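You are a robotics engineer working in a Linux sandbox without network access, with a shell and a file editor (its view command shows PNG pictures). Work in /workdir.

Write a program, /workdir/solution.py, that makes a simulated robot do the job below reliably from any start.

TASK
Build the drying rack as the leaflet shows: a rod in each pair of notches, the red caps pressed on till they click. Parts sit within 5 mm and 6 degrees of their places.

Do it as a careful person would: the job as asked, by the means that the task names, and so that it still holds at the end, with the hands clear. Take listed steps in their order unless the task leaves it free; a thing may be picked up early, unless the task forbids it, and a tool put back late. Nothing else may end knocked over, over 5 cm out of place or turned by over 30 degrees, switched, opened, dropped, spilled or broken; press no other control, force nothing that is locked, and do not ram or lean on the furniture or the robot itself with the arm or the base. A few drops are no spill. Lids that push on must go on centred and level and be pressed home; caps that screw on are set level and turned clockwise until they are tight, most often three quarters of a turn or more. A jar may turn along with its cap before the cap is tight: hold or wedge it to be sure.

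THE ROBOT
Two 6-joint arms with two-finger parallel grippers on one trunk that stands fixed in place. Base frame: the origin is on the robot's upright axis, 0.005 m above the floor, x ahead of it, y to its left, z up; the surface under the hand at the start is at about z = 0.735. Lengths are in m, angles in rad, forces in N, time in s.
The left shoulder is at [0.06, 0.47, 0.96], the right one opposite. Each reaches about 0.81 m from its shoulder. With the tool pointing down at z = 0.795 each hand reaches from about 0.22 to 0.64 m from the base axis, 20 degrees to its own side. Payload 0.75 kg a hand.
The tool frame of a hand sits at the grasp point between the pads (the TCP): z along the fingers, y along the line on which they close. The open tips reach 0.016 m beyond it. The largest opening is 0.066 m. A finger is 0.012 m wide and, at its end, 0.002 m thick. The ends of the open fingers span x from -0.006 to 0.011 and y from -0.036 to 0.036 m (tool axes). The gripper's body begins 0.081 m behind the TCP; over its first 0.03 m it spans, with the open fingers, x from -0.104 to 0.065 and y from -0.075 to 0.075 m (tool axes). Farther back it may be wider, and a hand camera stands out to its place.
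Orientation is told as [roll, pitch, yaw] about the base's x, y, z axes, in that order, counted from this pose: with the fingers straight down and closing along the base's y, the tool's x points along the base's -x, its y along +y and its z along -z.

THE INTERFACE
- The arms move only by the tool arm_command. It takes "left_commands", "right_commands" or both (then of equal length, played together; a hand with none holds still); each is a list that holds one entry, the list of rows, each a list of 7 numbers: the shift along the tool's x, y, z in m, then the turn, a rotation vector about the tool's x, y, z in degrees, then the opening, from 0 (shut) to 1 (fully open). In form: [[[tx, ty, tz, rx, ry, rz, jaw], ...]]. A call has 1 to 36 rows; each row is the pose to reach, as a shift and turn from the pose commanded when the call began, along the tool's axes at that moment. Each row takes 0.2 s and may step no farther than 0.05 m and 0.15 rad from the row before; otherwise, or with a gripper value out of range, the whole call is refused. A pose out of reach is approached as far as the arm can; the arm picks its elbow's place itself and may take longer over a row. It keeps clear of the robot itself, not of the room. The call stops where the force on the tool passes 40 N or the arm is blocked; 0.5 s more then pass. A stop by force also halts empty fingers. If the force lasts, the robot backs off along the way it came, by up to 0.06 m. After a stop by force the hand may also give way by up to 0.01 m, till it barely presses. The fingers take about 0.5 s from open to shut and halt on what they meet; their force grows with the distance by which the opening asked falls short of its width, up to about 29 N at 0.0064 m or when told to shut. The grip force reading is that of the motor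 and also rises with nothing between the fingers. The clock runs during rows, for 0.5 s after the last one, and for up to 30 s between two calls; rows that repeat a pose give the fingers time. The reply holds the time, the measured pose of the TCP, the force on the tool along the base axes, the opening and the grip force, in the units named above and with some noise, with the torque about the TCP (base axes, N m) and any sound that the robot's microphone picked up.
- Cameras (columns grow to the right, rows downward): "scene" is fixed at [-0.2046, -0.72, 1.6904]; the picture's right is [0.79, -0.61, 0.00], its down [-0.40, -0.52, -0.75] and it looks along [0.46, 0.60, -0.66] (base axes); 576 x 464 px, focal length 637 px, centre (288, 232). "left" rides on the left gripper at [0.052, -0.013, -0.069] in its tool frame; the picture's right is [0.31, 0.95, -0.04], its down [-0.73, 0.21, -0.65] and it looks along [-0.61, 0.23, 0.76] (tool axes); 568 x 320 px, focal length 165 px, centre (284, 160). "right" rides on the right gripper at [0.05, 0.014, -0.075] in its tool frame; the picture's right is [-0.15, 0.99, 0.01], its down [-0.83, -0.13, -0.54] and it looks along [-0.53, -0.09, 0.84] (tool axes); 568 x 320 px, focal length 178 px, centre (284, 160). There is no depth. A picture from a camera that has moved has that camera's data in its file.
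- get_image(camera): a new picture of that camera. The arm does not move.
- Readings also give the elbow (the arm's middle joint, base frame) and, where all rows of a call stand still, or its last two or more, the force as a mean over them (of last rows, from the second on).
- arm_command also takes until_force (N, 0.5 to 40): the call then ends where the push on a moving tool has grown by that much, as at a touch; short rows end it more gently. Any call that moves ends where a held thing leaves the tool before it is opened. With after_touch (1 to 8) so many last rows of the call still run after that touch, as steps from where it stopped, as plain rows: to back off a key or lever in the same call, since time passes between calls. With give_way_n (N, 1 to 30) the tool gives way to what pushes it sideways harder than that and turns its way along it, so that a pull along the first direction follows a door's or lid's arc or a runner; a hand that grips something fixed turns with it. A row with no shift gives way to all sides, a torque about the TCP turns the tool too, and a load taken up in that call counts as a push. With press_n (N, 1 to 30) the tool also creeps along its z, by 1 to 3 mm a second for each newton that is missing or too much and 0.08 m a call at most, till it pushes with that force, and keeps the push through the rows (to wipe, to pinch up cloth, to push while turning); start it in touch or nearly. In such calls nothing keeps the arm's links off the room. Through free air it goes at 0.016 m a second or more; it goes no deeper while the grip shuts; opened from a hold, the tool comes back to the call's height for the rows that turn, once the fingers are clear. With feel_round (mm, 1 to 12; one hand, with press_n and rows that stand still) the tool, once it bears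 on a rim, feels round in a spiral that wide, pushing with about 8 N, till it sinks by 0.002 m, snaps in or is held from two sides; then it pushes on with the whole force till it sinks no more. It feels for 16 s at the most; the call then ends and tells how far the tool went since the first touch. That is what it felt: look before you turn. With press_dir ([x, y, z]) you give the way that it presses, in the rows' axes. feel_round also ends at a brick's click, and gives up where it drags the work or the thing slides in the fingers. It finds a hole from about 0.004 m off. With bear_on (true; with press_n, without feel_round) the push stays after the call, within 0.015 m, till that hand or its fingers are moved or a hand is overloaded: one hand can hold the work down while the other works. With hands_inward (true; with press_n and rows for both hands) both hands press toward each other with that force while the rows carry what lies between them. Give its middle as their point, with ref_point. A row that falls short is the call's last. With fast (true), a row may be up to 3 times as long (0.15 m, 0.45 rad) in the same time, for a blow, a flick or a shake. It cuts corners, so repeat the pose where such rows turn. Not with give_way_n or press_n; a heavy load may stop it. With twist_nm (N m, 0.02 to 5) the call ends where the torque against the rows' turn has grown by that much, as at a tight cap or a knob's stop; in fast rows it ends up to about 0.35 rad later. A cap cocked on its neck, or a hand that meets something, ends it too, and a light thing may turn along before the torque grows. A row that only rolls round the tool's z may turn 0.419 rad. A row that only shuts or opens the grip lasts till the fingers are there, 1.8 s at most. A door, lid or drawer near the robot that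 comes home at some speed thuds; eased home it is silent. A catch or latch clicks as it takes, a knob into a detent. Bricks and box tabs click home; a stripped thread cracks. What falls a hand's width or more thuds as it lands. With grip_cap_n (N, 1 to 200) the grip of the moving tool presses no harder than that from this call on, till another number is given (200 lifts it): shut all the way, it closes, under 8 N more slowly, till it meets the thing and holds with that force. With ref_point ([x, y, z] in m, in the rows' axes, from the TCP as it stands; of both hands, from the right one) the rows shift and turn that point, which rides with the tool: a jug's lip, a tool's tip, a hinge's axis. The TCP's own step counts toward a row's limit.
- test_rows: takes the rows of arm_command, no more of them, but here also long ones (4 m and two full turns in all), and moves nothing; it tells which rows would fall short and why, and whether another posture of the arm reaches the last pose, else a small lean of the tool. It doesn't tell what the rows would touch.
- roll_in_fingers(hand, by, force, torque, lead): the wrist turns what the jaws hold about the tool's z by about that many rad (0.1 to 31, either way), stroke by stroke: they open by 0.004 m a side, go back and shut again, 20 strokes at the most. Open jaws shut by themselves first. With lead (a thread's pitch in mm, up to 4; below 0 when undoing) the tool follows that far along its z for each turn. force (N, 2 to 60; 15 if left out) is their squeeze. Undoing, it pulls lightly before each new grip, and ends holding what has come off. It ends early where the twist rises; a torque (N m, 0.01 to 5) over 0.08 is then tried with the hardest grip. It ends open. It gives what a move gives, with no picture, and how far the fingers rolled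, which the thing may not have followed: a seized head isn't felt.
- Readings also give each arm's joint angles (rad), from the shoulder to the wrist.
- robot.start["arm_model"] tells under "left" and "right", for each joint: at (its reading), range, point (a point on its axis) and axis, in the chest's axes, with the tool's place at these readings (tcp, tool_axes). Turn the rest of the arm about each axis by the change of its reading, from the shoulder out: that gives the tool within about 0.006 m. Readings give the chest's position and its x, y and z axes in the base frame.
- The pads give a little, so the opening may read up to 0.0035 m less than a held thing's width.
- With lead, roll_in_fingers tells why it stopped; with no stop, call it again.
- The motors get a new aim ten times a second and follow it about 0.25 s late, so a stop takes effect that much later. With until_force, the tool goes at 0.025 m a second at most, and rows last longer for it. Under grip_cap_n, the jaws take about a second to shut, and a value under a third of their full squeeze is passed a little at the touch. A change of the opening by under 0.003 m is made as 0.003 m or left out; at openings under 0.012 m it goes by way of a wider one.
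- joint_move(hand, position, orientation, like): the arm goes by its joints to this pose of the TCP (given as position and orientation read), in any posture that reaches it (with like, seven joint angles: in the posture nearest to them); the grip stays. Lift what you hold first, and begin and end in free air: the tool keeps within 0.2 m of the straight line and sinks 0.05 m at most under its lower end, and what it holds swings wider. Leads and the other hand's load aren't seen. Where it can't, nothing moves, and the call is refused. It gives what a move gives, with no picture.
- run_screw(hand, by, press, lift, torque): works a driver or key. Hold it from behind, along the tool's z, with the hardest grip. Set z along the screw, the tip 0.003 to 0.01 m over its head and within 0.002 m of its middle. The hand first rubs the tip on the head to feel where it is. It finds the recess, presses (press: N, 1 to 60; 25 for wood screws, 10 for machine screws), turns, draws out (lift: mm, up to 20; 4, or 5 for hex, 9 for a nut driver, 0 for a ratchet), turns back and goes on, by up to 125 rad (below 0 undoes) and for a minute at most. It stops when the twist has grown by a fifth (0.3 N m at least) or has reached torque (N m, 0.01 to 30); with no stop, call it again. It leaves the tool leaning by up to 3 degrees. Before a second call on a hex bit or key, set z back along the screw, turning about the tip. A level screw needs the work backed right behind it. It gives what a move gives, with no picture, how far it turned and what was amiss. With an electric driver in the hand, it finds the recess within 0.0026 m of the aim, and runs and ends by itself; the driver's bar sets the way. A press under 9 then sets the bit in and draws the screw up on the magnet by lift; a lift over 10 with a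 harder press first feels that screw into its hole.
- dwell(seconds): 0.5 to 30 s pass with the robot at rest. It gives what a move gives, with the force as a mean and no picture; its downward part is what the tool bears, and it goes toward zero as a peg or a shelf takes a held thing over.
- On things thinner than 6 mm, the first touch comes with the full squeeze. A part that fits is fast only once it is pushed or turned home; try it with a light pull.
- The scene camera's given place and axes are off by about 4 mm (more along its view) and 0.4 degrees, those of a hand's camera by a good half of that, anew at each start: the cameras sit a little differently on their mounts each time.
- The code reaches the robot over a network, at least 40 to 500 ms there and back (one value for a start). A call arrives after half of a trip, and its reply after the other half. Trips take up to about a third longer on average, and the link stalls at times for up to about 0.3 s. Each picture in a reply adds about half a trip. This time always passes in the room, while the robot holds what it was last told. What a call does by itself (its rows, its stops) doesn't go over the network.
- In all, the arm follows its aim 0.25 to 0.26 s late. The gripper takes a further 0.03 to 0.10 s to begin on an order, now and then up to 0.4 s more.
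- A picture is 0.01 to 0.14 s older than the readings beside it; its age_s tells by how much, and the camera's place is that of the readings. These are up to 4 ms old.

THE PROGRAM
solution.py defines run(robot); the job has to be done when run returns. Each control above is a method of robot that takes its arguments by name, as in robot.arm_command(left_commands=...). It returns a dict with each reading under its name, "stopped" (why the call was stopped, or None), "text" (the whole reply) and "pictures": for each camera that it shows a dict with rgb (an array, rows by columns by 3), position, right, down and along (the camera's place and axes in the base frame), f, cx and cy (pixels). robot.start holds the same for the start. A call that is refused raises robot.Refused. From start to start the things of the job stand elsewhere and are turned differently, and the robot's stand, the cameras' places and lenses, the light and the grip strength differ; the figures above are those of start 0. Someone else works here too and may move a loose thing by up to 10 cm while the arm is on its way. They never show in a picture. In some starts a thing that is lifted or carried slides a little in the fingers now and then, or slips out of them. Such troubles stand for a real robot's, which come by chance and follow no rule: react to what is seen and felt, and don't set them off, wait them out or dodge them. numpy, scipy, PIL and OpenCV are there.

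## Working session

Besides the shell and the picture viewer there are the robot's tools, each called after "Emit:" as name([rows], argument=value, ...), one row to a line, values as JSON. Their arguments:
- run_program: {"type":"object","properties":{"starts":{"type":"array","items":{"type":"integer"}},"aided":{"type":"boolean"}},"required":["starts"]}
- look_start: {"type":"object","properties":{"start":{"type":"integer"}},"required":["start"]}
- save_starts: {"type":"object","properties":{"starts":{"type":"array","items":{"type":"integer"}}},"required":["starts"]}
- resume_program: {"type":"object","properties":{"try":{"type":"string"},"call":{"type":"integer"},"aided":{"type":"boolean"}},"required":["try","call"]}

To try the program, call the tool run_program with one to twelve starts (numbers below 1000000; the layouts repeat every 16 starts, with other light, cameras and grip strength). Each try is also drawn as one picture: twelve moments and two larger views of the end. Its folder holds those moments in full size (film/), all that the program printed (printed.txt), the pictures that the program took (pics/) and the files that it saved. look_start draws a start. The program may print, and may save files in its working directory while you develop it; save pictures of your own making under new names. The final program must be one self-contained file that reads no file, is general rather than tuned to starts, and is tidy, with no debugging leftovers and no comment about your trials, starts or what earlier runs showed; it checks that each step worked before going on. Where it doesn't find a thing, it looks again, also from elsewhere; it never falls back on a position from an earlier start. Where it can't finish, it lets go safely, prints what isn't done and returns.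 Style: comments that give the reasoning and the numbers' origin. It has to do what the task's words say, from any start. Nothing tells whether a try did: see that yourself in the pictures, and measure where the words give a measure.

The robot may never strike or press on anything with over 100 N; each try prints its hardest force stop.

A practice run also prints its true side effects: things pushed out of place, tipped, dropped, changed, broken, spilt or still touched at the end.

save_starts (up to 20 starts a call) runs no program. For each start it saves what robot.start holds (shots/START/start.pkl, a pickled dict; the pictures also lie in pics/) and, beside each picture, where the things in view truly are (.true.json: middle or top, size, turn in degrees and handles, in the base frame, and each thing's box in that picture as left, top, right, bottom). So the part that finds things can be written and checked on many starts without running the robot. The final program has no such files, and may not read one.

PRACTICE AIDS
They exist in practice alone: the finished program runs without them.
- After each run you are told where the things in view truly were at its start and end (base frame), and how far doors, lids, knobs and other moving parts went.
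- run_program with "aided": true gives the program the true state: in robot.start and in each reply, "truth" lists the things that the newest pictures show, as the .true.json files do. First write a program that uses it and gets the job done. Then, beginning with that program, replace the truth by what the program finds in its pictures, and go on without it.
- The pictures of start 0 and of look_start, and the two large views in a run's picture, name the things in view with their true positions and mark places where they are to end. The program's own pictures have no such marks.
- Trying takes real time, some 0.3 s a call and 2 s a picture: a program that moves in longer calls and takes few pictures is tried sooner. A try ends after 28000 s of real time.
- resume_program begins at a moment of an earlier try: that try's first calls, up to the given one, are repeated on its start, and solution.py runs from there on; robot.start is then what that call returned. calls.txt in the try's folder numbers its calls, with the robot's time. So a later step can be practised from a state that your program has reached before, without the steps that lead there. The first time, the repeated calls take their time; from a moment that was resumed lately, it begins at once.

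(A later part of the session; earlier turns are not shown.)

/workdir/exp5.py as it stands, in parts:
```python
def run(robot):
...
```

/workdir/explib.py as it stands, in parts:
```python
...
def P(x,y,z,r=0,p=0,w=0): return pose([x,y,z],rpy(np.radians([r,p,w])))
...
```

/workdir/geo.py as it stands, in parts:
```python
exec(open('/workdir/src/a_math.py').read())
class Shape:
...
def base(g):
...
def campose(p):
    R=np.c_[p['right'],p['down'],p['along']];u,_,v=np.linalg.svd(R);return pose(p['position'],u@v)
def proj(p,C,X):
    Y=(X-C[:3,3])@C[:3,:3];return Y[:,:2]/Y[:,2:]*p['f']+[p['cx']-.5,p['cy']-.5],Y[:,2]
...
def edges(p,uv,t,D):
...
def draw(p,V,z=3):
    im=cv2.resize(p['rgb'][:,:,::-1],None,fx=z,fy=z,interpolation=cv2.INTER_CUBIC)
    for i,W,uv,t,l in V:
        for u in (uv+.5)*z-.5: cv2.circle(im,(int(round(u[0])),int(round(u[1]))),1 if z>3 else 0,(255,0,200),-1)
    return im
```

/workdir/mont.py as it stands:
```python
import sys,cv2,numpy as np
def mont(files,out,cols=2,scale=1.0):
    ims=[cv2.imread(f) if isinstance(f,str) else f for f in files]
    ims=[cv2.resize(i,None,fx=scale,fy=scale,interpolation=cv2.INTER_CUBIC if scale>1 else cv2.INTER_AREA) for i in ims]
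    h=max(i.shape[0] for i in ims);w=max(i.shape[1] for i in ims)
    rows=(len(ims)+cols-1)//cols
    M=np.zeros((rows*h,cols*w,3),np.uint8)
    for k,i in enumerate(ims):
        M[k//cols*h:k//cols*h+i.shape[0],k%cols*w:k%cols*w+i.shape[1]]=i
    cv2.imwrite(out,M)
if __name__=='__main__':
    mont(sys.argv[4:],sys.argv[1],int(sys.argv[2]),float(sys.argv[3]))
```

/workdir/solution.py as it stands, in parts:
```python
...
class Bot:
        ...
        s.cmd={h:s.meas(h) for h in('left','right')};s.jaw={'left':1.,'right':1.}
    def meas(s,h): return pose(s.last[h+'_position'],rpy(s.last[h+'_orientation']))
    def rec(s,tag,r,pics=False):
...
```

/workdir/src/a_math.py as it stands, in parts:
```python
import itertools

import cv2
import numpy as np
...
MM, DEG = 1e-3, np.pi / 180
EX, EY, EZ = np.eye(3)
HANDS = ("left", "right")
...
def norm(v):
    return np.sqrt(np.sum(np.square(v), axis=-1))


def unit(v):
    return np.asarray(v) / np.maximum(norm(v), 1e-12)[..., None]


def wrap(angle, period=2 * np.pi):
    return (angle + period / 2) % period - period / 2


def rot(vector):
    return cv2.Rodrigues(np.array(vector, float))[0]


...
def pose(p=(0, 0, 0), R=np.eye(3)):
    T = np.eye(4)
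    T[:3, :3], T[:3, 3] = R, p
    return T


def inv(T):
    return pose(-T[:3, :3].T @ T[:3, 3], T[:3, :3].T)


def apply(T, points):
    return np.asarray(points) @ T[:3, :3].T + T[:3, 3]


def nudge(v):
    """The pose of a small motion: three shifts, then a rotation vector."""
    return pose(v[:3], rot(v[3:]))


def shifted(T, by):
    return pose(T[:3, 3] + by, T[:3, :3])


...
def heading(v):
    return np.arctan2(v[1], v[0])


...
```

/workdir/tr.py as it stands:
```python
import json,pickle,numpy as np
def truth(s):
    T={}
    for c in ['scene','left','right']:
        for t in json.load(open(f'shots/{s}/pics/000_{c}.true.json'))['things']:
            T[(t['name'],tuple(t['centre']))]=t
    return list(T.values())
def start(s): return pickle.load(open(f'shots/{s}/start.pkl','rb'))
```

```bash
cd /workdir && df -h . | tail -1 && cat > src/b_arm.py <<'E'


# ---------------------------------------------------------------- the arms' build

# Link lengths as in robot.start["arm_model"]. The joints are counted right-handed about z, y, y, z, y, z.
SHOULDER = {"left": np.array([0.06, 0.47, 0.96]), "right": np.array([0.06, -0.47, 0.96])}
UPPER_ARM, FOREARM, WRIST = np.array([0.06, 0, 0.3]), 0.3, 0.2
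# The model's ranges less a little. The elbow stays bent by 0.25 rad and the wrist by 0.12 rad, always
# to the same side, so that the robot's own choice of posture is the one that is reckoned with here.
JOINT_LOW = np.array([-2.0, -1.7, 0.45, -3.03, 0.12, -3.03])
JOINT_HIGH = np.array([2.0, 1.215, 2.95, 3.03, 2.18, 3.03])
# Kept free when planning, for the corrections that the pictures ask for later.
JOINT_SPARE = np.array([0.05, 0.04, 0.12, 0.15, 0.13, 0.15])


def turns(axis, angles):
    """Rotation matrices about one axis, for an array of angles."""
    K = np.cross(np.eye(3), axis)
    angles = np.asarray(angles)[..., None, None]
    return np.eye(3) + np.sin(angles) * K + (1 - np.cos(angles)) * (K @ K)


def forward(hand, q):
    """Poses of the upper arm, the forearm and the tool."""
    q = np.moveaxis(q, -1, 0)
    upper = turns(EZ, q[0]) @ turns(EY, q[1])
    fore = upper @ turns(EY, q[2]) @ turns(EZ, q[3])
    tool = fore @ turns(EY, q[4]) @ turns(EZ, q[5])
    elbow = SHOULDER[hand] + upper @ UPPER_ARM
    tcp = elbow + FOREARM * fore[..., 2] + WRIST * tool[..., 2]
    return pose(SHOULDER[hand], upper), pose(elbow, fore), pose(tcp, tool)


def inverse(hand, T):
    """Joint angles for tool poses. A pose that is too far away gives a straight elbow."""
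    w = T[..., :3, 3] - WRIST * T[..., :3, 2] - SHOULDER[hand]
    a, crook = norm(UPPER_ARM), np.arctan2(UPPER_ARM[0], UPPER_ARM[2])
    bend = np.arccos(np.clip((norm(w) ** 2 - a * a - FOREARM ** 2) / (2 * a * FOREARM), -1, 1))
    pan = np.arctan2(w[..., 1], w[..., 0])
    lift = (np.arctan2(norm(w[..., :2]), w[..., 2]) - crook
            - np.arctan2(FOREARM * np.sin(bend), a + FOREARM * np.cos(bend)))
    M = turns(EY, -lift - bend - crook) @ turns(EZ, -pan) @ T[..., :3, :3]
    return np.stack([pan, lift, bend + crook, np.arctan2(M[..., 1, 2], M[..., 0, 2]),
                     np.arccos(np.clip(M[..., 2, 2], -1, 1)), np.arctan2(M[..., 2, 1], -M[..., 2, 0])], -1)


def in_range(q, spare=1.0):
    return np.all((q > JOINT_LOW + spare * JOINT_SPARE) & (q < JOINT_HIGH - spare * JOINT_SPARE), -1)


def strain(q):
    """Grows from 0 to about 1 for each joint that nears the end of its range."""
    room = np.minimum(q - JOINT_LOW, JOINT_HIGH - q) / JOINT_SPARE
    return np.exp((1 - room.clip(1)) / 1.5).sum(-1)


def jacobian(hand, q):
    """Shift and turn of the tool for a turn of each joint, 6 by 6."""
    upper, fore, tool = (T[:3].T for T in forward(hand, q))
    axes = np.array([EZ, upper[1], upper[1], fore[2], fore[1], tool[2]])
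    points = np.array([upper[3], upper[3], fore[3], fore[3], tool[3] - WRIST * tool[2], tool[3]])
    return np.c_[np.cross(axes, tool[3] - points), axes].T


def solid(corners):
    """A convex body as 18 planes (outward normal, offset), repeated where it has fewer."""
    return np.resize(np.unique(ConvexHull(corners).equations.round(6) + 0.0, axis=0), (18, 4))


def box(low, high):
    return solid(list(itertools.product(*zip(low, high))))


def placed(solids, T, scale=1.0, grow=0.0):
    normals = solids[..., :3] @ T[:3, :3].T
    return np.concatenate([normals, (scale * solids[..., 3] - normals @ T[:3, 3] - grow)[..., None]], -1)


def hidden(solids, eye, points):
    """Which of the points lie behind or in one of the solids, seen from the eye."""
    a = solids @ np.r_[eye, 1]
    b = (points @ solids[..., :3].reshape(-1, 3).T).reshape(len(points), *a.shape) + solids[..., 3]
    i, j = np.nonzero(~((a > 0) & (b > 0)).any(-1))
    a, b = a[j], b[i, j]
    t = a / np.where(a == b, 1, a - b)
    through = np.where(a > 0, t, 0).max(-1) < np.where(b > 0, t, 1).min(-1)
    return np.bincount(i[through], minlength=len(points)) > 0


class Limb:
    """A convex piece of an arm, given by sections (z, x from, x to, y from, y to) in mm of its link's frame."""

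    def __init__(self, link, sections, finger=0):
        self.link, self.finger = link, finger
        sections = np.array(sections) * MM
        skin = []
        for a, b in zip(sections, sections[1:]):
            for z, x0, x1, y0, y1 in np.linspace(a, b, int(abs(a[0] - b[0]) / 0.03) + 2):
                xs, ys = (np.linspace(u, v, int(abs(u - v) / 0.04) + 2) for u, v in ((x0, x1), (y0, y1)))
                skin += [(x, y * (finger or 1), z) for x in xs for y in ys if x in (x0, x1) or y in (y0, y1)]
        self.skin = np.unique(skin, axis=0)
        self.solid = solid(self.skin)
        self.middle = self.skin.mean(0)
        self.radius = norm(self.skin - self.middle).max()

    def frame(self, links, opening):
        return links[self.link] @ pose(EY * self.finger * opening / 2) if self.finger else links[self.link]


def limbs(camera):
    """An arm's pieces: the sizes that the task tells, the rest measured in pictures. The camera comes last."""
    finger = [(16, -5, 8, 0, 2.5), (0, -11, 13, 0, 8), (-25, -19, 20, 0, 17), (-55, -28, 28, 0, 24),
              (-78, -28, 28, 0, 24)]
    x, y, z = camera / MM
    return [Limb(0, [(40, -30, 45, -45, 45), (325, -30, 85, -45, 45)]),
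            Limb(1, [(-25, -42, 42, -42, 42), (320, -36, 36, -36, 36)]),
            Limb(2, finger, 1), Limb(2, finger, -1),
            Limb(2, [(-76, -28, 22, -75, 75), (-112, -28, 22, -75, 75)]),
            Limb(2, [(-112, -36, 30, -38, 38), (-215, -36, 36, -38, 38)]),
            Limb(2, [(-90, -100, -28, -24, 24), (-115, -113, -28, -24, 24), (-140, -108, -28, -24, 24)]),
            Limb(2, [(z + 12, 30, x + 15, y - 15, y + 15), (z - 22, 20, x + 15, y - 15, y + 15)])]
E
python - <<'E'
s=open('/workdir/src/a_math.py').read()
s=s.replace('''    T = np.eye(4)
    T[:3, :3], T[:3, 3] = R, p
    return T


def inv(T):
    return pose(-T[:3, :3].T @ T[:3, 3], T[:3, :3].T)


def apply(T, points):
    return np.asarray(points) @ T[:3, :3].T + T[:3, 3]
''','''    """A 4 by 4 pose, or an array of them."""
    T = np.zeros(np.broadcast_shapes(np.shape(p)[:-1], np.shape(R)[:-2]) + (4, 4))
    T[..., :3, :3], T[..., :3, 3], T[..., 3, 3] = R, p, 1
    return T


def inv(T):
    return np.linalg.inv(T)


def apply(T, points):
    """Rows of points, taken from the frame of each pose to the outer frame."""
    return np.asarray(points) @ T[..., :3, :3].swapaxes(-1, -2) + T[..., None, :3, 3]
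''').replace("return pose(T[:3, 3] + by, T[:3, :3])","return pose(T[..., :3, 3] + by, T[..., :3, :3])")
open('/workdir/src/a_math.py','w').write(s)
E
cat > src/c_parts.py <<'E'


# ---------------------------------------------------------------- the kit

# Sizes in mm of the kit at scale 1, measured by fitting these models to close pictures from many sides.
# All parts share one scale, which is estimated anew in each run.
SOCKET_X, SOCKET_Y, SOCKET_TOP, SOCKET_FLOOR, MAT_TOP = 125, 82, 45, 16, 17
COLLAR, SHOULDER_HEIGHT, POST_LENGTH = 90, 170, 196
BAR, TOOTH, NOTCHES = 14, 22, (-54, -18, 18, 54)


class Shape:
    """A part's edges (to fit pictures), solids (to hide what is behind) and balls (to keep clear of)."""

    def __init__(self, paint, length, width, lying, is_round=False):
        self.paint, self.length, self.width, self.is_round = paint, length * MM, width * MM, is_round
        self.lying = lying  # its pose, long side along x, about the middle of what is seen from above
        self.edges, self.solids, self.balls = np.zeros((0, 7)), np.zeros((0, 18, 4)), np.zeros((0, 4))

    def line(self, a, b, flank=0):
        """Edge samples some 2.5 mm apart: place, step along the edge, and the radius if it is a tube's flank."""
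        a, b = np.array(a, float), np.array(b, float)
        n = int(np.clip(norm(b - a) / 2.5, 2, 60))
        rows = [[*(a + t * (b - a)), *((b - a) / n), flank] for t in (np.arange(n) + 0.5) / n]
        self.edges = np.r_[self.edges, np.array(rows) * MM]

    def ring(self, z, r, x=0, y=0):
        n = int(8 + 2 * r)
        step = 2 * np.pi * r / n
        rows = [[x + r * c, y + r * s, z, -s * step, c * step, 0, 0] for c, s in circle(n)]
        self.edges = np.r_[self.edges, np.array(rows) * MM]

    def tube(self, z0, z1, r, x=0, y=0):
        for side in (-1, 1):
            self.line((x, y, z0), (x, y, z1), side * r)
        self.fill(solid([(MM * (x + r * c), MM * (y + r * s), MM * z) for c, s in circle(12) for z in (z0, z1)]))

    def fill(self, body):
        self.solids = np.r_[self.solids, body[None]]

    def chain(self, a, b, r):
        n = int(norm(np.subtract(a, b)) / 9 + 1.9)
        self.balls = np.r_[self.balls, np.linspace((*a, r), (*b, r), n) * MM]

    def outline(self, eye):
        """The edge samples as seen from the eye, and for the flanks the direction outward."""
        points, r = self.edges[:, :3].copy(), self.edges[:, 6:]
        toward = (eye - points) * (1, 1, 0)
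        sine = np.minimum(abs(r) / norm(toward)[:, None], 1)
        outward = sine * unit(toward) + np.sign(r) * np.sqrt(1 - sine ** 2) * np.cross(EZ, unit(toward))
        return points + abs(r) * outward, outward


def circle(n):
    angles = np.arange(n) * 2 * np.pi / n
    return np.c_[np.cos(angles), np.sin(angles)]


def base_shape():
    s = Shape("base", 176, 210, pose(-MAT_TOP * MM * EZ, rot(90 * DEG * EZ)))
    s.fill(box((-0.145, -0.1, 0), (0.145, 0.1, 0.016)))
    for i in (-1, 1):
        for z in (0.5, 15.5):
            s.line((-139, 100 * i, z), (139, 100 * i, z))
            s.line((145 * i, -94, z), (145 * i, 94, z))
        s.line((-105, 88 * i, MAT_TOP), (105, 88 * i, MAT_TOP))
        s.line((105 * i, -88, MAT_TOP), (105 * i, 88, MAT_TOP))
        for y in (-SOCKET_Y, SOCKET_Y):
            x = i * SOCKET_X
            s.tube(16, SOCKET_TOP, 13, x, y)
            s.ring(SOCKET_TOP, 13, x, y)
            s.ring(SOCKET_TOP, 6.7, x, y)
            s.chain((x, y, 28), (x, y, 36), 14)
    return s


def rail_shape(paint, hole):
    s = Shape(paint, 188, 22, pose(-16 * MM * EZ))
    flanks = [(-66.9, -65.4)] + [(x + i * 6.8, x + i * 8.3) for x in NOTCHES for i in (-1, 1)] + [(66.9, 65.4)]
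    profile = [(-94, 0), (-94, BAR)]
    for (foot0, top0), (foot1, top1) in zip(flanks[::2], flanks[1::2]):
        profile += [(foot0, BAR), (top0, TOOTH), (top1, TOOTH), (foot1, BAR)]
        s.fill(box((top0 * MM, -0.011, 0), (top1 * MM, 0.011, TOOTH * MM)))
    profile += [(94, BAR), (94, 0), (-94, 0)]
    s.fill(box((-0.094, -0.011, 0), (0.094, 0.011, BAR * MM)))
    for (x0, z0), (x1, z1) in zip(profile, profile[1:]):
        s.line((x1, -11, z1), (x1, 11, z1))
        for y in (-11, 11):
            s.line((x0, y, z0), (x1, y, z1))
    for i in (-1, 1):
        s.ring(BAR, hole, i * SOCKET_Y)
        s.chain((-88, 4.5 * i, 7), (88, 4.5 * i, 7), 7)
        s.chain((-62, 7 * i, 18), (62, 7 * i, 18), 4.5)
    return s


def post_shape():
    s = Shape("wood", 190, 14, pose(-95 * MM * EX, rot(90 * DEG * EY)), True)
    s.tube(0, COLLAR - 4, 7)
    s.tube(COLLAR - 4, COLLAR, 11)
    s.tube(COLLAR, SHOULDER_HEIGHT, 7)
    s.tube(SHOULDER_HEIGHT, POST_LENGTH - 3, 4.5)
    s.fill(box((-0.002, -0.002, 0), (0.002, 0.002, POST_LENGTH * MM)))
    for z, r in ((0.2, 6.6), (COLLAR - 4, 11), (COLLAR, 11), (SHOULDER_HEIGHT, 6.8), (POST_LENGTH, 2.6)):
        s.ring(z, r)
    s.chain((0, 0, 5), (0, 0, 165), 7.5)
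    s.chain((0, 0, 87), (0, 0, 87), 11)
    s.chain((0, 0, 176), (0, 0, 192), 5)
    return s


def rod_shape():
    s = Shape("wood", 296, 12, pose(R=rot(90 * DEG * EY)), True)
    s.tube(-144, 144, 6)
    s.chain((0, 0, -135), (0, 0, 135), 6.5)
    for i in (-1, 1):
        s.tube(144 * i, 150 * i, 8.7)
        for z, r in ((144, 6), (144, 8.7), (150, 8)):
            s.ring(z * i, r)
        s.chain((0, 0, 145 * i), (0, 0, 145 * i), 9)
    return s


def cap_shape():
    s = Shape("red", 20, 22, pose(-13 * MM * EZ), True)
    s.tube(0, 15.5, 11)
    s.fill(solid([(MM * r * c, MM * r * d, MM * z) for c, d in circle(12) for z, r in ((15, 11), (20, 7))]))
    for z, r in ((0, 11), (15.5, 11), (20, 7)):
        s.ring(z, r)
    s.chain((0, 0, 9), (0, 0, 9), 12)
    return s


SHAPES = {"base": base_shape(), "post": post_shape(), "rod": rod_shape(), "cap": cap_shape(),
          "teal rail": rail_shape("teal", 7.3), "yellow rail": rail_shape("yellow", 4.8)}
KIT = {"base": 1, "teal rail": 2, "yellow rail": 2, "cap": 4, "rod": 8, "post": 4}
E
cat > src/d_belief.py <<'E'


# ---------------------------------------------------------------- what is known, and how well

def spread(shift_mm, turn_deg):
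    """Six standard deviations from one or three of each sort."""
    return np.r_[np.ones(3) * shift_mm * MM, np.ones(3) * turn_deg * DEG]


def both(R):
    """Turns a shift and a rotation vector alike."""
    return np.kron(np.eye(2), R)


def carried(J, lever):
    """How a point moves that rides, at the end of the lever, on a frame that moves by J."""
    return np.r_[J[:3] + np.cross(J[3:].T, lever).T, J[3:]]


class Thing:
    """A part of the kit. Its pose is told in its parent's frame: the table's, a hand's or the base's."""

    def __init__(self, kind):
        self.kind, self.parent, self.local = kind, None, None

    @property
    def shape(self):
        return SHAPES[self.kind]


class Belief:
    """One Kalman filter over the parts' poses and the errors of the arms and cameras.

    The readings are off by degrees, the fits have some 0.4 mm of play. But nearly all of the error
    stays the same through a run (joint zeros, sag, mounts), so every picture helps to take it out.
    """

    PLAY = spread(0.45, 0.1)  # what is left after that, and changes with the posture

    def __init__(self):
        self.things = [Thing(kind) for kind, count in KIT.items() for _ in range(count)]
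        self.base = self.things[0]
        # The spreads are those that the task tells for sizes, stand, cameras and readings.
        prior = {"scale": [0.04], "table": [0.008], "scene": spread((4, 4, 8), 0.4)}
        for hand in HANDS:
            prior[hand, "zero"] = np.array([0.6, 0.6, 0.8, 1.8, 1.8, 1.8]) * DEG
            prior[hand, "sag"] = np.array([0, 1, 1.5, 3, 3, 0]) * DEG  # per metre of lever
            prior[hand, "stand"] = np.full(3, 2 * MM)
            prior[hand, "mount"] = spread(2.5, 0.3)
            prior[hand, "play"] = self.PLAY
        prior.update({thing: np.zeros(6) for thing in self.things})
        ends = np.cumsum([len(v) for v in prior.values()])
        self.slot = {name: slice(end - len(v), end) for (name, v), end in zip(prior.items(), ends)}
        self.prior = np.concatenate(list(prior.values()))
        self.x, self.P = np.zeros(ends[-1]), np.diag(self.prior ** 2)
        self.reading = {}  # each arm's joint angles
        self.mount = {}    # each camera's given pose: on its tool, or in the room

    def __getitem__(self, name):
        return self.x[self.slot[name]]

    @property
    def scale(self):
        return np.exp(self["scale"][0])

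    @property
    def table(self):
        return 0.738 + self["table"][0]

    def sag(self, hand, q):
        """True less read joint angles, near this posture."""
        return self[hand, "zero"] + self[hand, "sag"] * jacobian(hand, q)[2]

    def posture(self, hand):
        return self.reading[hand] + self.sag(hand, self.reading[hand])

    def reading_for(self, hand, T):
        """What the joints will read when the tool truly is at T."""
        q = inverse(hand, shifted(T @ inv(nudge(self[hand, "play"])), -self[hand, "stand"]))
        return q - self.sag(hand, q - self[hand, "zero"])

    def read(self, hand, q):
        """Takes in new joint angles. The farther the arm went, the less is known of its play."""
        keep = np.exp(-norm(q - self.reading.get(hand, q)) / 0.4)
        s = self.slot[hand, "play"]
        self.x[s] *= keep
        self.P[s] *= keep
        self.P[:, s] *= keep
        self.P[s, s] += np.diag((1 - keep ** 2) * self.PLAY ** 2)
        self.reading[hand] = q

    def frame(self, what):
        """The pose of the table, a tool or a thing, and how it shifts and turns with the state."""
        J = np.zeros((6, len(self.x)))
        if what == "table":
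            J[2, self.slot["table"]] = 1
            return pose(self.table * EZ), J
        if what in HANDS:
            q = self.posture(what)
            joints = jacobian(what, q)
            J[:, self.slot[what, "zero"]], J[:, self.slot[what, "sag"]] = joints, joints * joints[2]
            J[:3, self.slot[what, "stand"]] = np.eye(3)
            return self.child(shifted(forward(what, q)[2], self[what, "stand"]), J, (what, "play"))
        return self.child(*self.frame(what.parent), what, what.local)

    def child(self, T, J, name, local=np.eye(4)):
        C = T @ local @ nudge(self[name])
        J = carried(J, C[:3, 3] - T[:3, 3])
        J[:, self.slot[name]] = both(C[:3, :3])
        return C, J

    def camera(self, name):
        if name == "scene":
            return self.child(self.mount[name], np.zeros((6, len(self.x))), name)
        return self.child(*self.frame(name), (name, "mount"), self.mount[name])

    def where(self, what):
        return self.frame(what)[0]

    def relative(self, camera, thing):
        """A thing's pose before a camera, and how that (in its own axes) and its size go with the state."""
        (C, Jc), (T, J) = self.camera(camera), self.frame(thing)
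        G = both(T[:3, :3].T) @ (J - carried(Jc, T[:3, 3] - C[:3, 3]))
        return inv(C) @ T, np.r_[G, np.eye(1, len(self.x), self.slot["scale"].start)]

    def learn(self, G, information, pull):
        """The Kalman update, from the normal equations of a fit."""
        PG = self.P @ G.T
        gain = PG @ np.linalg.inv(np.eye(len(G)) + information @ G @ PG)
        self.x = self.x + gain @ pull
        self.P = self.P - gain @ information @ PG.T
        self.P = (self.P + self.P.T) / 2
        for thing in self.known():
            thing.local = thing.local @ nudge(self[thing])
            self.x[self.slot[thing]] = 0

    def put(self, thing, parent, T, sigma, axes=np.eye(3)):
        """Starts afresh with a thing: it is at T, give or take sigma along these axes, and goes with the parent."""
        s = self.slot[thing]
        self.P[s] = self.P[:, s] = 0
        thing.parent, thing.local = parent, inv(self.where(parent)) @ T
        self.doubt(thing, sigma, axes)

    def doubt(self, thing, sigma, axes=np.eye(3)):
        """The thing may have moved by about sigma. A round part's spin can't be seen and is left alone."""
        A = both(self.where(thing)[:3, :3].T @ axes) * sigma
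        A[5] *= not thing.shape.is_round
        self.P[self.slot[thing], self.slot[thing]] += A @ A.T

    def known(self):
        return [thing for thing in self.things if thing.parent is not None]

    def on(self, parent):
        return [thing for thing in self.things if thing.parent == parent]

    def balls(self, thing, T=None):
        balls = thing.shape.balls * self.scale
        return np.c_[apply(self.where(thing) if T is None else T, balls[:, :3]), balls[:, 3]]

    def middle(self, thing):
        return self.balls(thing)[:, :3].mean(0)
E
export OMP_NUM_THREADS=1
cat > col.py <<'E'
import glob,cv2,numpy as np
from tr import *
from geo import campose,proj
out={}
for d in sorted(glob.glob('shots/*')):
    s=int(d.split('/')[1]);S=start(s)
    for c in('scene','left','right'):
        p=S['pictures'][c];hsv=cv2.cvtColor(p['rgb'].astype(np.float32)/255,cv2.COLOR_RGB2HSV);acc={}
        for t in truth(s):
            n=t['name'];a=np.radians(t['yaw']);u=np.array([-np.sin(a),np.cos(a),0]);W=np.array(t['centre'])+np.linspace(-.06,.06,30)[:,None]*u
            uv,z=proj(p,campose(p),W);ok=(z>0)&(uv>3).all(1)&(uv[:,0]<560)&(uv[:,1]<hsv.shape[0]-4)
            if c!='scene':continue
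            v=hsv[uv[ok,1].astype(int),uv[ok,0].astype(int)];v=v[v[:,2]>.38];acc.setdefault(n,[]).append(v)
        for n,v in acc.items():
            v=np.concatenate(v)
            if len(v)>10: out.setdefault(n,[]).append((s,*np.median(v,0).round(2)))
for n,v in out.items(): print(n,' '.join('%d:%.0f/%.2f/%.2f'%x for x in v))
E
python col.py
```

```text
/dev/vda        252G  1.9G   80G   3% /
drying rack base 0:165/0.23/0.66 1:158/0.16/0.63 10:178/0.21/0.72 1003:173/0.17/0.64 11:157/0.13/0.68 12:148/0.22/0.74 13:155/0.22/0.69 14:166/0.12/0.68 15:152/0.18/0.71 16:150/0.10/0.87 17:153/0.20/0.80 18:86/0.12/0.82 19:141/0.16/0.75 2:124/0.17/0.77 29:161/0.15/0.87 35:133/0.10/0.74 4:154/0.13/0.72 45:180/0.15/0.60 5:174/0.21/0.82 6:143/0.14/0.77 7:182/0.17/0.82 8:148/0.17/0.69
wooden rack post 0:36/0.47/0.67 1:38/0.37/0.66 10:37/0.42/0.88 1003:33/0.45/0.71 11:33/0.46/0.74 12:40/0.35/0.60 13:39/0.43/0.54 14:30/0.39/0.82 15:38/0.27/0.56 16:23/0.42/0.74 17:39/0.23/0.68 18:34/0.35/0.73 19:34/0.45/0.81 2:35/0.56/0.63 29:31/0.33/0.65 3:33/0.34/0.70 35:28/0.44/0.60 4:35/0.42/0.78 45:33/0.47/0.58 5:163/0.07/0.42 6:39/0.51/0.90 7:31/0.44/0.53 8:36/0.30/0.46 9:33/0.35/0.58
teal notched rail 0:172/0.40/0.61 1:189/0.38/0.57 10:173/0.50/0.63 1003:177/0.40/0.62 11:182/0.34/0.55 12:174/0.38/0.55 13:169/0.39/0.52 14:191/0.42/0.62 15:158/0.21/0.58 16:178/0.30/0.61 17:151/0.18/0.53 18:46/0.28/0.63 19:161/0.38/0.56 2:161/0.43/0.55 29:185/0.25/0.68 3:163/0.40/0.60 35:36/0.12/0.44 4:172/0.30/0.56 45:185/0.36/0.52 5:185/0.43/0.78 6:177/0.35/0.66 7:180/0.37/0.63 8:41/0.25/0.45 9:172/0.44/0.58
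wooden drying rod 0:44/0.32/0.47 1:29/0.30/0.47 10:34/0.39/0.75 1003:34/0.45/0.60 11:37/0.31/0.66 13:39/0.34/0.65 14:33/0.43/0.89 16:24/0.42/0.89 17:34/0.31/0.51 18:36/0.39/0.99 19:36/0.44/0.75 2:37/0.56/0.57 29:32/0.39/0.90 3:30/0.47/0.92 35:26/0.40/0.90 4:34/0.38/0.75 45:24/0.31/0.49 5:48/0.24/1.00 6:31/0.35/0.44 7:28/0.37/0.62 8:30/0.41/0.87 9:30/0.46/0.84
yellow notched rail 0:50/0.50/0.87 1:52/0.64/0.68 10:48/0.61/0.97 1003:45/0.54/0.91 11:51/0.54/0.84 12:50/0.55/0.85 13:47/0.57/0.67 14:49/0.63/0.79 15:49/0.35/0.80 16:44/0.35/0.96 17:47/0.45/0.67 18:37/0.45/0.72 19:40/0.51/0.93 2:46/0.73/0.89 29:52/0.45/0.99 3:43/0.55/0.91 35:41/0.62/0.69 4:49/0.55/0.80 45:42/0.52/0.69 5:56/0.52/0.85 6:51/0.13/0.53 7:48/0.41/0.94 8:38/0.40/0.47 9:43/0.64/0.87
```

```bash
cd /workdir && python - <<'E'
s=open('src/d_belief.py').read()
s=s.replace('''    def learn(self, G, information, pull):
        """The Kalman update, from the normal equations of a fit."""
        PG = self.P @ G.T
        gain = PG @ np.linalg.inv(np.eye(len(G)) + information @ G @ PG)
''','''    def learn(self, G, S, information, pull):
        """The Kalman update, from the normal equations of a fit whose unknowns had the covariance S."""
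        PG = self.P @ G.T
        gain = PG @ inv(np.eye(len(G)) + information @ S)
''')
s=s.replace('''        self.mount = {}    # each camera's given pose: on its tool, or in the room
''','''        self.opening = {}  # of each hand
        self.mount = {}    # each camera's given pose: on its tool, or in the room
        self.limbs = {}
''')
s+='''
    def arm_solids(self, hand, grow, q=None, camera=True):
        links = forward(hand, self.posture(hand) if q is None else q)
        links = [shifted(T, self[hand, "stand"]) for T in links]
        return [placed(limb.solid[None], limb.frame(links, self.opening[hand]), 1, grow * (1 if limb.finger else 3))
                for limb in self.limbs[hand][:None if camera else -1]]

    def screens(self, camera, but=(), q=None):
        """All that can hide something from a camera. The arms are grown a little, to keep off their outlines."""
        solids = [placed(thing.shape.solids, self.where(thing), self.scale, -0.3 * MM)
                  for thing in self.known() if thing not in but]
        for hand in HANDS:
            solids += self.arm_solids(hand, MM, q, False) if hand == camera else self.arm_solids(hand, 2 * MM)
        return np.concatenate(solids)
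'''
open('src/d_belief.py','w').write(s)
s=open('src/a_math.py').read()
s=s.replace("import itertools\n","import itertools\nfrom collections import namedtuple\n")
open('src/a_math.py','w').write(s)
E
cat > src/e_vision.py <<'E'


# ---------------------------------------------------------------- seeing

# Hue in degrees, how far it may stray under a colour cast, and the least saturation.
PAINTS = {"wood": (33, 22, 0.14), "yellow": (50, 16, 0.28), "teal": (176, 35, 0.2), "red": (2, 16, 0.38),
          "base": (150, 75, 0.04)}
OPPONENTS = np.float32([[0.33, 1, 0.5], [0.33, -1, 0.5], [0.33, 0, -1]])  # brightness and two colour differences
DICE = np.random.default_rng(0)

Fit = namedtuple("Fit", "support length pose update")


def soft(x):
    return np.clip(0.5 + x, 0, 1)


class View:
    """One picture, with the maps that are drawn from it."""

    def __init__(self, camera, picture):
        self.camera, self.rgb, self.f = camera, np.array(picture["rgb"]), picture["f"]
        self.centre = np.array([picture["cx"], picture["cy"]]) - 0.5
        self.size = np.array(self.rgb.shape[1::-1])
        u, _, v = np.linalg.svd(np.c_[picture["right"], picture["down"], picture["along"]])
        self.given = pose(picture["position"], u @ v)
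        smooth = cv2.GaussianBlur(self.rgb.astype(np.float32), (0, 0), 0.6)
        self.colour, self.hsv = smooth @ OPPONENTS, cv2.cvtColor(smooth / 255, cv2.COLOR_RGB2HSV)
        self.maps = {}

    def project(self, points):
        return points[..., :2] / np.maximum(points[..., 2:], 1e-6) * self.f + self.centre

    def shows(self, points, border=3):
        uv = self.project(points)
        return np.all((uv > border) & (uv < self.size - 1 - border), -1) & (points[..., 2] > 0.02)

    def paint(self, name):
        """How well each pixel goes with a paint, 0 to 1."""
        hue, stray, saturation = PAINTS[name]
        h, s, v = cv2.split(self.hsv)
        return soft((stray - abs(wrap(h - hue, 360))) / 8) * soft(2 * (s / saturation - 1)) * soft((v - 0.22) * 10)

    def near_paint(self, name):
        if name not in self.maps:
            like = self.paint(name)
            if name == "base":  # its rim and sockets are white
                like = np.maximum(like, soft((0.25 - self.hsv[..., 1]) * 10) * soft((self.hsv[..., 2] - 0.4) * 10))
            self.maps[name] = cv2.dilate(cv2.blur(like, (3, 3)), np.ones((5, 5)))
        return self.maps[name]

    def ridges(self, blur):
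        """Edge strength in eight directions, blurred, less that of the surroundings so that clutter doesn't draw."""
        if blur not in self.maps:
            gx, gy = cv2.Sobel(self.colour, -1, 1, 0) / 8, cv2.Sobel(self.colour, -1, 0, 1) / 8
            xx, xy, yy = (np.einsum("ijk,ijk->ij", a, b) for a, b in ((gx, gx), (gx, gy), (gy, gy)))
            angle, strength = np.arctan2(2 * xy, xx - yy) / 2, np.sqrt(xx + yy)
            layers = [strength / (strength + 10) * np.square(np.square(np.square(np.cos(angle - i * np.pi / 8))))
                      for i in range(8)]
            self.maps[blur] = blur * np.array([cv2.GaussianBlur(a, (0, 0), blur) - cv2.blur(a, (8 * blur + 5,) * 2)
                                               for a in layers])
        return self.maps[blur]

    def edges_near(self, uv, normal, reach, paint):
        """For each place, how far along its normal the likeliest edge lies, and how much that one counts."""
        steps = np.arange(-reach - 1, reach + 1.01, 0.5)
        grid = (uv[:, None] + steps[:, None] * normal[:, None]).astype(np.float32)
        along = np.float32(normal[:, None, ::-1] * (1, -1))
        profile = sum(cv2.remap(self.colour, grid + i * along, None, cv2.INTER_CUBIC, borderMode=cv2.BORDER_REPLICATE)
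                      for i in (-1, 0, 1)) / 3
        slope = norm(profile[:, 2:] - profile[:, :-2])
        a, b, c = slope[:, :-2], slope[:, 1:-1], slope[:, 2:]
        peak = (b >= a) & (b > c)
        offset = steps[2:-2] + peak * 0.25 * (a - c) / np.minimum(a - 2 * b + c, -1e-6)
        # Grain makes slopes of up to 3 grey levels a pixel.
        like = cv2.remap(self.near_paint(paint), grid[:, 2:-2], None, cv2.INTER_LINEAR)
        worth = peak * like * b ** 2 / (b ** 2 + 16)
        best = np.arange(len(uv)), (worth * b ** 0.35 * np.exp(-2 * (offset / reach) ** 2)).argmax(1)
        return offset[best], worth[best]


class Fitter:
    """Lays a thing's edges onto one picture, starting from where it is believed to be.

    The unknowns are its pose (6) and size, a shift of the picture (2) and a swelling of round flanks.
    The last three, and a little of the others, stand for what shading and blur do to all edges alike.
    """

    SLACK = np.r_[spread(0.12, 0.04), 0.002, 0.15, 0.15, 0.5]

    def __init__(self, belief, view, thing):
        self.belief, self.view, self.thing = belief, view, thing
        self.T, G = belief.relative(view.camera, thing)
        self.G = np.pad(G, ((0, 3), (0, 0)))
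        self.S = self.G @ belief.P @ self.G.T + np.diag(self.SLACK ** 2)
        self.u = np.zeros(10)

    def model(self):
        T, size = self.T @ nudge(self.u[:6]), self.belief.scale * np.exp(self.u[6])
        return T, size, inv(T)[:3, 3] / size

    def choose_visible(self):
        belief, shape = self.belief, self.thing.shape
        T, size, eye = self.model()
        points = shape.outline(eye)[0]
        seen = np.flatnonzero(self.view.shows(apply(T, points * size)))
        seen = seen[~hidden(placed(shape.solids, pose(), 1, -0.2 * MM), eye, points[seen])]
        # What stands in front has moved by its share of the correction found so far.
        kept, belief.x = belief.x, belief.x + belief.P @ self.G.T @ np.linalg.solve(self.S, self.u)
        screens = placed(belief.screens(self.view.camera, [self.thing]), inv(belief.camera(self.view.camera)[0]))
        belief.x = kept
        self.seen = seen[~hidden(screens, np.zeros(3), apply(T, points[seen] * size))]
        return len(self.seen) >= 8

    def samples(self):
        """Pixels, normals and lengths of the visible edge samples, and how the pixels go with the unknowns."""
        T, size, eye = self.model()
        points, outward = (a[self.seen] for a in self.thing.shape.outline(eye))
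        points, steps = points * size, self.thing.shape.edges[self.seen, 3:6] * size
        ahead = apply(T, points)
        depth = ahead[:, 2, None, None]
        D = self.view.f / depth * (T[:2, :3] - ahead[:, :2, None] / depth * T[2, :3])
        step, swell = (D @ steps[..., None])[..., 0], unit((D @ outward[..., None])[..., 0])
        J = np.concatenate([D, np.cross(points[:, None], D), D @ points[..., None],
                            np.tile(np.eye(2), (len(D), 1, 1)), swell[..., None]], -1)
        uv = self.view.project(ahead) + J[..., 7:] @ self.u[7:]
        return uv, unit(step[:, ::-1] * (-1, 1)), norm(step), J

    def search(self):
        """Breeds guesses against ever sharper edge maps, where the doubt is more than a pixel."""
        uv, normal, length, J = self.samples()
        weight = length.clip(0, 4)
        pick = DICE.choice(len(uv), 200, p=weight / weight.sum())
        root = np.linalg.cholesky(self.S)
        uv, J, layer = uv[pick], J[pick] @ root, np.rint(heading(normal[pick].T) * 8 / np.pi).astype(int) % 8
        doubt = np.sqrt(np.square(J).sum((1, 2)).mean())
        if doubt < 1.3:
            return
        paint = 0.3 + 0.7 * self.view.near_paint(self.thing.shape.paint)
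        guesses = DICE.normal(size=(2500, 10)) * DICE.uniform(0.3, 1.6, (2500, 1))
        for blur in [b for b in (4, 4, 2, 2, 1, 1) if b < 0.5 * doubt or b == 1]:
            moved = uv + np.tensordot(guesses, J, (1, 2))
            x, y = np.rint(moved).clip(0, self.view.size - 1).astype(int).transpose(2, 0, 1)
            score = (self.view.ridges(blur)[layer, y, x] * paint[y, x]).mean(1) - 0.002 * norm(guesses) ** 2
            best = guesses[np.argsort(-score)[:40]]
            a, b, c = best[DICE.integers(40, size=(3, 1000))]
            guesses = a + 0.6 * DICE.random((1000, 1)) * (b - c) + DICE.normal(size=a.shape) * 0.5 * blur / doubt
        self.u = root @ best[0]

    def run(self):
        """The fit, or None if the thing isn't in sight. Support is the share of its edges that are there."""
        if not self.choose_visible():
            return None
        self.search()
        if self.u.any() and not self.choose_visible():
            return None
        for reach in (4, 4, 3, 3, 2, 2, 2):
            uv, normal, length, J = self.samples()
            J = np.einsum("ni,nij->nj", normal, J)
            offset, worth = self.view.edges_near(uv, normal, reach, self.thing.shape.paint)
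            weight = (length / 3).clip(0, 1) * worth / (1 + (4 * offset / reach) ** 2) ** 1.5
            weight *= 1 / 0.45 ** 2 / (1 + weight.sum() / 100)  # 0.45 px each, and neighbours err together
            information, pull = J.T @ (weight[:, None] * J), J.T @ (weight * (offset + J @ self.u))
            self.u = self.S @ np.linalg.solve(np.eye(10) + information @ self.S, pull)
        support = np.average(worth * np.exp(-(offset / 1.0) ** 4), weights=length.clip(0, 5))
        surprise = self.u @ np.linalg.solve(self.S, self.u)
        return Fit(support - 0.003 * max(0, surprise - 12), length.sum(),
                   self.belief.where(self.thing) @ nudge(self.u[:6]), (self.G, self.S, information, pull))


def bars(belief, view, kind, count):
    """Poses in which a lying part of this kind might be seen: bars of its paint and size that stand out sideways."""
    shape = SHAPES[kind]
    C = belief.camera(view.camera)[0]
    length, width = shape.length * belief.scale, shape.width * belief.scale
    across = min(width / 4, 0.008)
    along = max(length / 32, across)
    flank, n = round((width / 2 + max(0.004, 0.06 * width)) / across), round(length / along) // 2 * 2 + 1
    # The scene camera is searched over all that the arms reach, a hand's camera in the 0.35 m before it.
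    middle, radius = ((0.5, 0), 0.72) if view.camera == "scene" else (C[:2, 3] + 0.1 * C[:2, 2], 0.35)
    middle = np.r_[middle, belief.table + 0.02]
    lens = np.array([[view.f, 0, view.centre[0]], [0, view.f, view.centre[1]], [0, 0, 1]])
    picture = np.dstack([view.colour, view.paint(shape.paint)]).astype(np.float32)
    size = int(2 * radius / along), int(2 * radius / across)
    peaks = []
    for yaw in np.arange(0, np.pi, np.pi / 3 if kind == "cap" else min(0.6 * width / length, 0.1)):
        R = rot(yaw * EZ)
        grid = pose(middle, R) @ np.array([[along, 0, -radius], [0, across, -radius], [0, 0, 0], [0, 0, 1]])
        H = lens @ (inv(C) @ grid)[:3]
        top = cv2.warpPerspective(picture, H, size, flags=cv2.INTER_LINEAR | cv2.WARP_INVERSE_MAP)
        before = H[2, 0] * np.arange(size[0]) + H[2, 1] * np.arange(size[1])[:, None] + H[2, 2] > 0.03
        sides = [(top - np.roll(top, i * flank, 0))[..., :3] for i in (-1, 1)]
        contrast = np.sqrt(np.einsum("ijk,ijk->ij", *sides).clip(0))
        bar = before * cv2.blur(top[..., 3], (1, flank // 2 * 2 + 1)) * contrast / (contrast + 12)
        beyond = cv2.blur(bar, (5, 1))
        score = cv2.blur(bar, (n, 1)) - 0.3 * (np.roll(beyond, n // 2 + 3, 1) + np.roll(beyond, -(n // 2) - 3, 1))
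        for j, i in zip(*np.nonzero((score > 0.15) & (score == cv2.dilate(score, np.ones((2 * flank - 1, n)))))):
            peaks.append((score[j, i], (grid @ (i, j, 1))[:3], R))
    kept = []
    for _, p, R in sorted(peaks, key=lambda peak: -peak[0])[:1000]:
        within_reach = p[0] > 0.19 and min(norm((p - s)[:2]) for s in SHOULDER.values()) < 0.82
        twin = any(np.all(abs((p - T[:3, 3]) @ T[:3, :2]) < (length * 0.6, width * 0.8))
                   and (kind != "base" or abs(R[:, 0] @ T[:3, 0]) > 0.97) for T in kept)
        if within_reach and not twin and len(kept) < count:
            kept.append(pose(p, R))
    ways = (0, np.pi) if kind == "post" else (0,)
    return [T @ pose(R=rot(way * EZ)) @ sized(shape.lying, belief.scale) for T in kept for way in ways]


def sized(T, scale):
    return pose(T[..., :3, 3] * scale, T[..., :3, :3])


def apart(balls, others):
    """The gap between two sets of balls; below zero where they overlap."""
    return (norm(balls[:, None, :3] - others[:, :3]) - balls[:, 3:] - others[:, 3]).min(initial=1.0)


def find(belief, view, kind, least):
    """Searches one picture for the parts of a kind whose place isn't known, and takes them into the belief."""
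    missing = [thing for thing in belief.on(None) if thing.kind == kind]

    def trial(T):
        thing = missing[0]
        core = belief.balls(thing, T) * (1, 1, 1, 0.2)
        if any(apart(core, belief.balls(other)) < 0 for other in belief.known()):
            return None
        axes = T[:3, :3] @ thing.shape.lying[:3, :3].T
        sigma = spread((12, 12, 0), (0, 0, 5)) if kind == "base" else spread((7, 4, 4), (1, 1, 2))
        belief.put(thing, "table", T, sigma, axes)
        if kind == "base":
            thing.local[2, 3] = 0
        fit = Fitter(belief, view, thing).run()
        thing.parent = None
        return fit if fit and fit.support > least and fit.length > 25 else None

    found = []
    tried = [(trial(T), T) for T in bars(belief, view, kind, 2 * KIT[kind] + 6)] if missing else []
    for _, T in sorted((t for t in tried if t[0]), key=lambda t: -t[0].support):
        fit = trial(T) if missing else None
        if fit:
            found.append(missing.pop(0))
            found[-1].parent = "table"
            belief.learn(*fit.update)
    return found
E
cat > build.py <<'E'
import sys,glob
def source(dev):
    fs=sorted(glob.glob('/workdir/src/[a-y]_*.py'))
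    s=''.join(open(f).read() for f in fs)
    for d in dev: s+='\n\n'+open('/workdir/'+d).read()
    return s
if __name__=='__main__':
    open('/workdir/solution.py','w').write(source(sys.argv[1:]))
    open('/workdir/lib.py','w').write(source([]))
E
cat > off.py <<'E'
import build
open('/workdir/lib.py','w').write(build.source([]))
import lib
from lib import *
from mont import mont
from tr import truth,start
import pickle,time,sys,glob
np.set_printoptions(precision=2,suppress=True,linewidth=200)
def rd(r,h): return pose(r[h+'_position'],Rotation.from_euler('xyz',r[h+'_orientation']).as_matrix()@np.diag([-1.,1,-1]))
def fresh(S):
    b=Belief();V={c:View(c,S['pictures'][c]) for c in('scene','left','right')}
    b.mount['scene']=V['scene'].given
    for h in HANDS:
        T=rd(S,h);b.mount[h]=inv(T)@V[h].given;b.read(h,inverse(h,T));b.opening[h]=S[h+'_opening'];b.limbs[h]=limbs(b.mount[h][:3,3])
    return b,V
def overlay(b,v,z=2,things=None,arms=False):
    im=cv2.resize(v.rgb[:,:,::-1],None,fx=z,fy=z,interpolation=cv2.INTER_CUBIC)
    for t in things or b.known():
        f=Fitter(b,v,t)
        if f.choose_visible():
            for u in (f.samples()[0]+.5)*z-.5: cv2.circle(im,(int(round(u[0])),int(round(u[1]))),1 if z>3 else 0,(255,0,200),-1)
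    if arms:
        C=b.camera(v.camera)[0]
        for h in HANDS:
            L=[shifted(T,b[h,'stand']) for T in forward(h,b.posture(h))]
            for l in b.limbs[h]:
                if h==v.camera and not l.finger: continue
                P=apply(inv(C)@l.frame(L,b.opening[h]),l.skin);P=P[P[:,2]>.005]
                if len(P)>2: cv2.polylines(im,[cv2.convexHull(((v.project(P)+.5)*z).astype(np.int32))],True,(0,255,0))
    return im
E
cat > t_find.py <<'E'
from off import *
ims=[]
for s in map(int,sys.argv[1:]):
    b,V=fresh(start(s));v=V['scene'];o=''
    for kind in KIT:
        t=time.time();F=find(b,v,kind,.3)
        o+=' | %s %.1fs '%(kind,time.time()-t)+' '.join('%.2f'%f.support for f in [Fitter(b,v,x).run() for x in F] if f)
    tb=[t for t in truth(s) if 'base' in t['name']][0]
    print(s,'k %.3f/%.3f'%(b.scale,tb['size'][0]/.29),(b.where(b.base)[:2,3]-tb['centre'][:2])*1e3 if b.base.parent else None,o)
    ims.append(overlay(b,v,2,arms=True))
mont(ims,'tmp/a.png',2)
E
export OMP_NUM_THREADS=1; python t_find.py 1 2 5 14
```

```text
1 k 0.976/0.979 [-0.74  6.99]  | base 0.6s 0.94 | teal rail 0.6s 0.88 0.87 | yellow rail 0.6s 0.97 0.95 | cap 0.0s  | rod 1.6s 0.93 0.95 0.85 0.73 0.82 0.84 0.84 0.83 | post 0.9s 0.85 0.82 0.79 0.80
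2 k 0.943/0.941 [-0.51  5.38]  | base 0.6s 0.92 | teal rail 0.6s 0.86 0.79 | yellow rail 0.6s 0.91 0.81 | cap 0.2s 0.86 0.85 0.86 0.83 | rod 1.3s 0.98 0.93 0.86 0.85 0.86 0.73 0.68 0.83 | post 1.0s 0.88 0.85 0.86 0.69
5 k 1.000/1.007 [-2.75 -6.91]  | base 0.6s 0.89 | teal rail 0.5s 0.95 0.85 | yellow rail 0.6s 0.45 0.44 | cap 0.1s 0.81 | rod 1.6s 0.87 0.86 0.83 0.85 0.81 0.80 0.59 0.68 | post 1.0s 0.92 0.76 0.60 0.59
14 k 1.056/1.045 [-3.39  0.08]  | base 0.6s 0.95 | teal rail 0.6s 0.91 0.91 | yellow rail 0.4s 0.97 0.94 | cap 0.1s 0.86 0.86 | rod 1.6s 0.86 0.83 0.86 0.83 0.82 0.84 0.86 0.85 | post 1.0s 0.78 0.74 0.73 0.45
```

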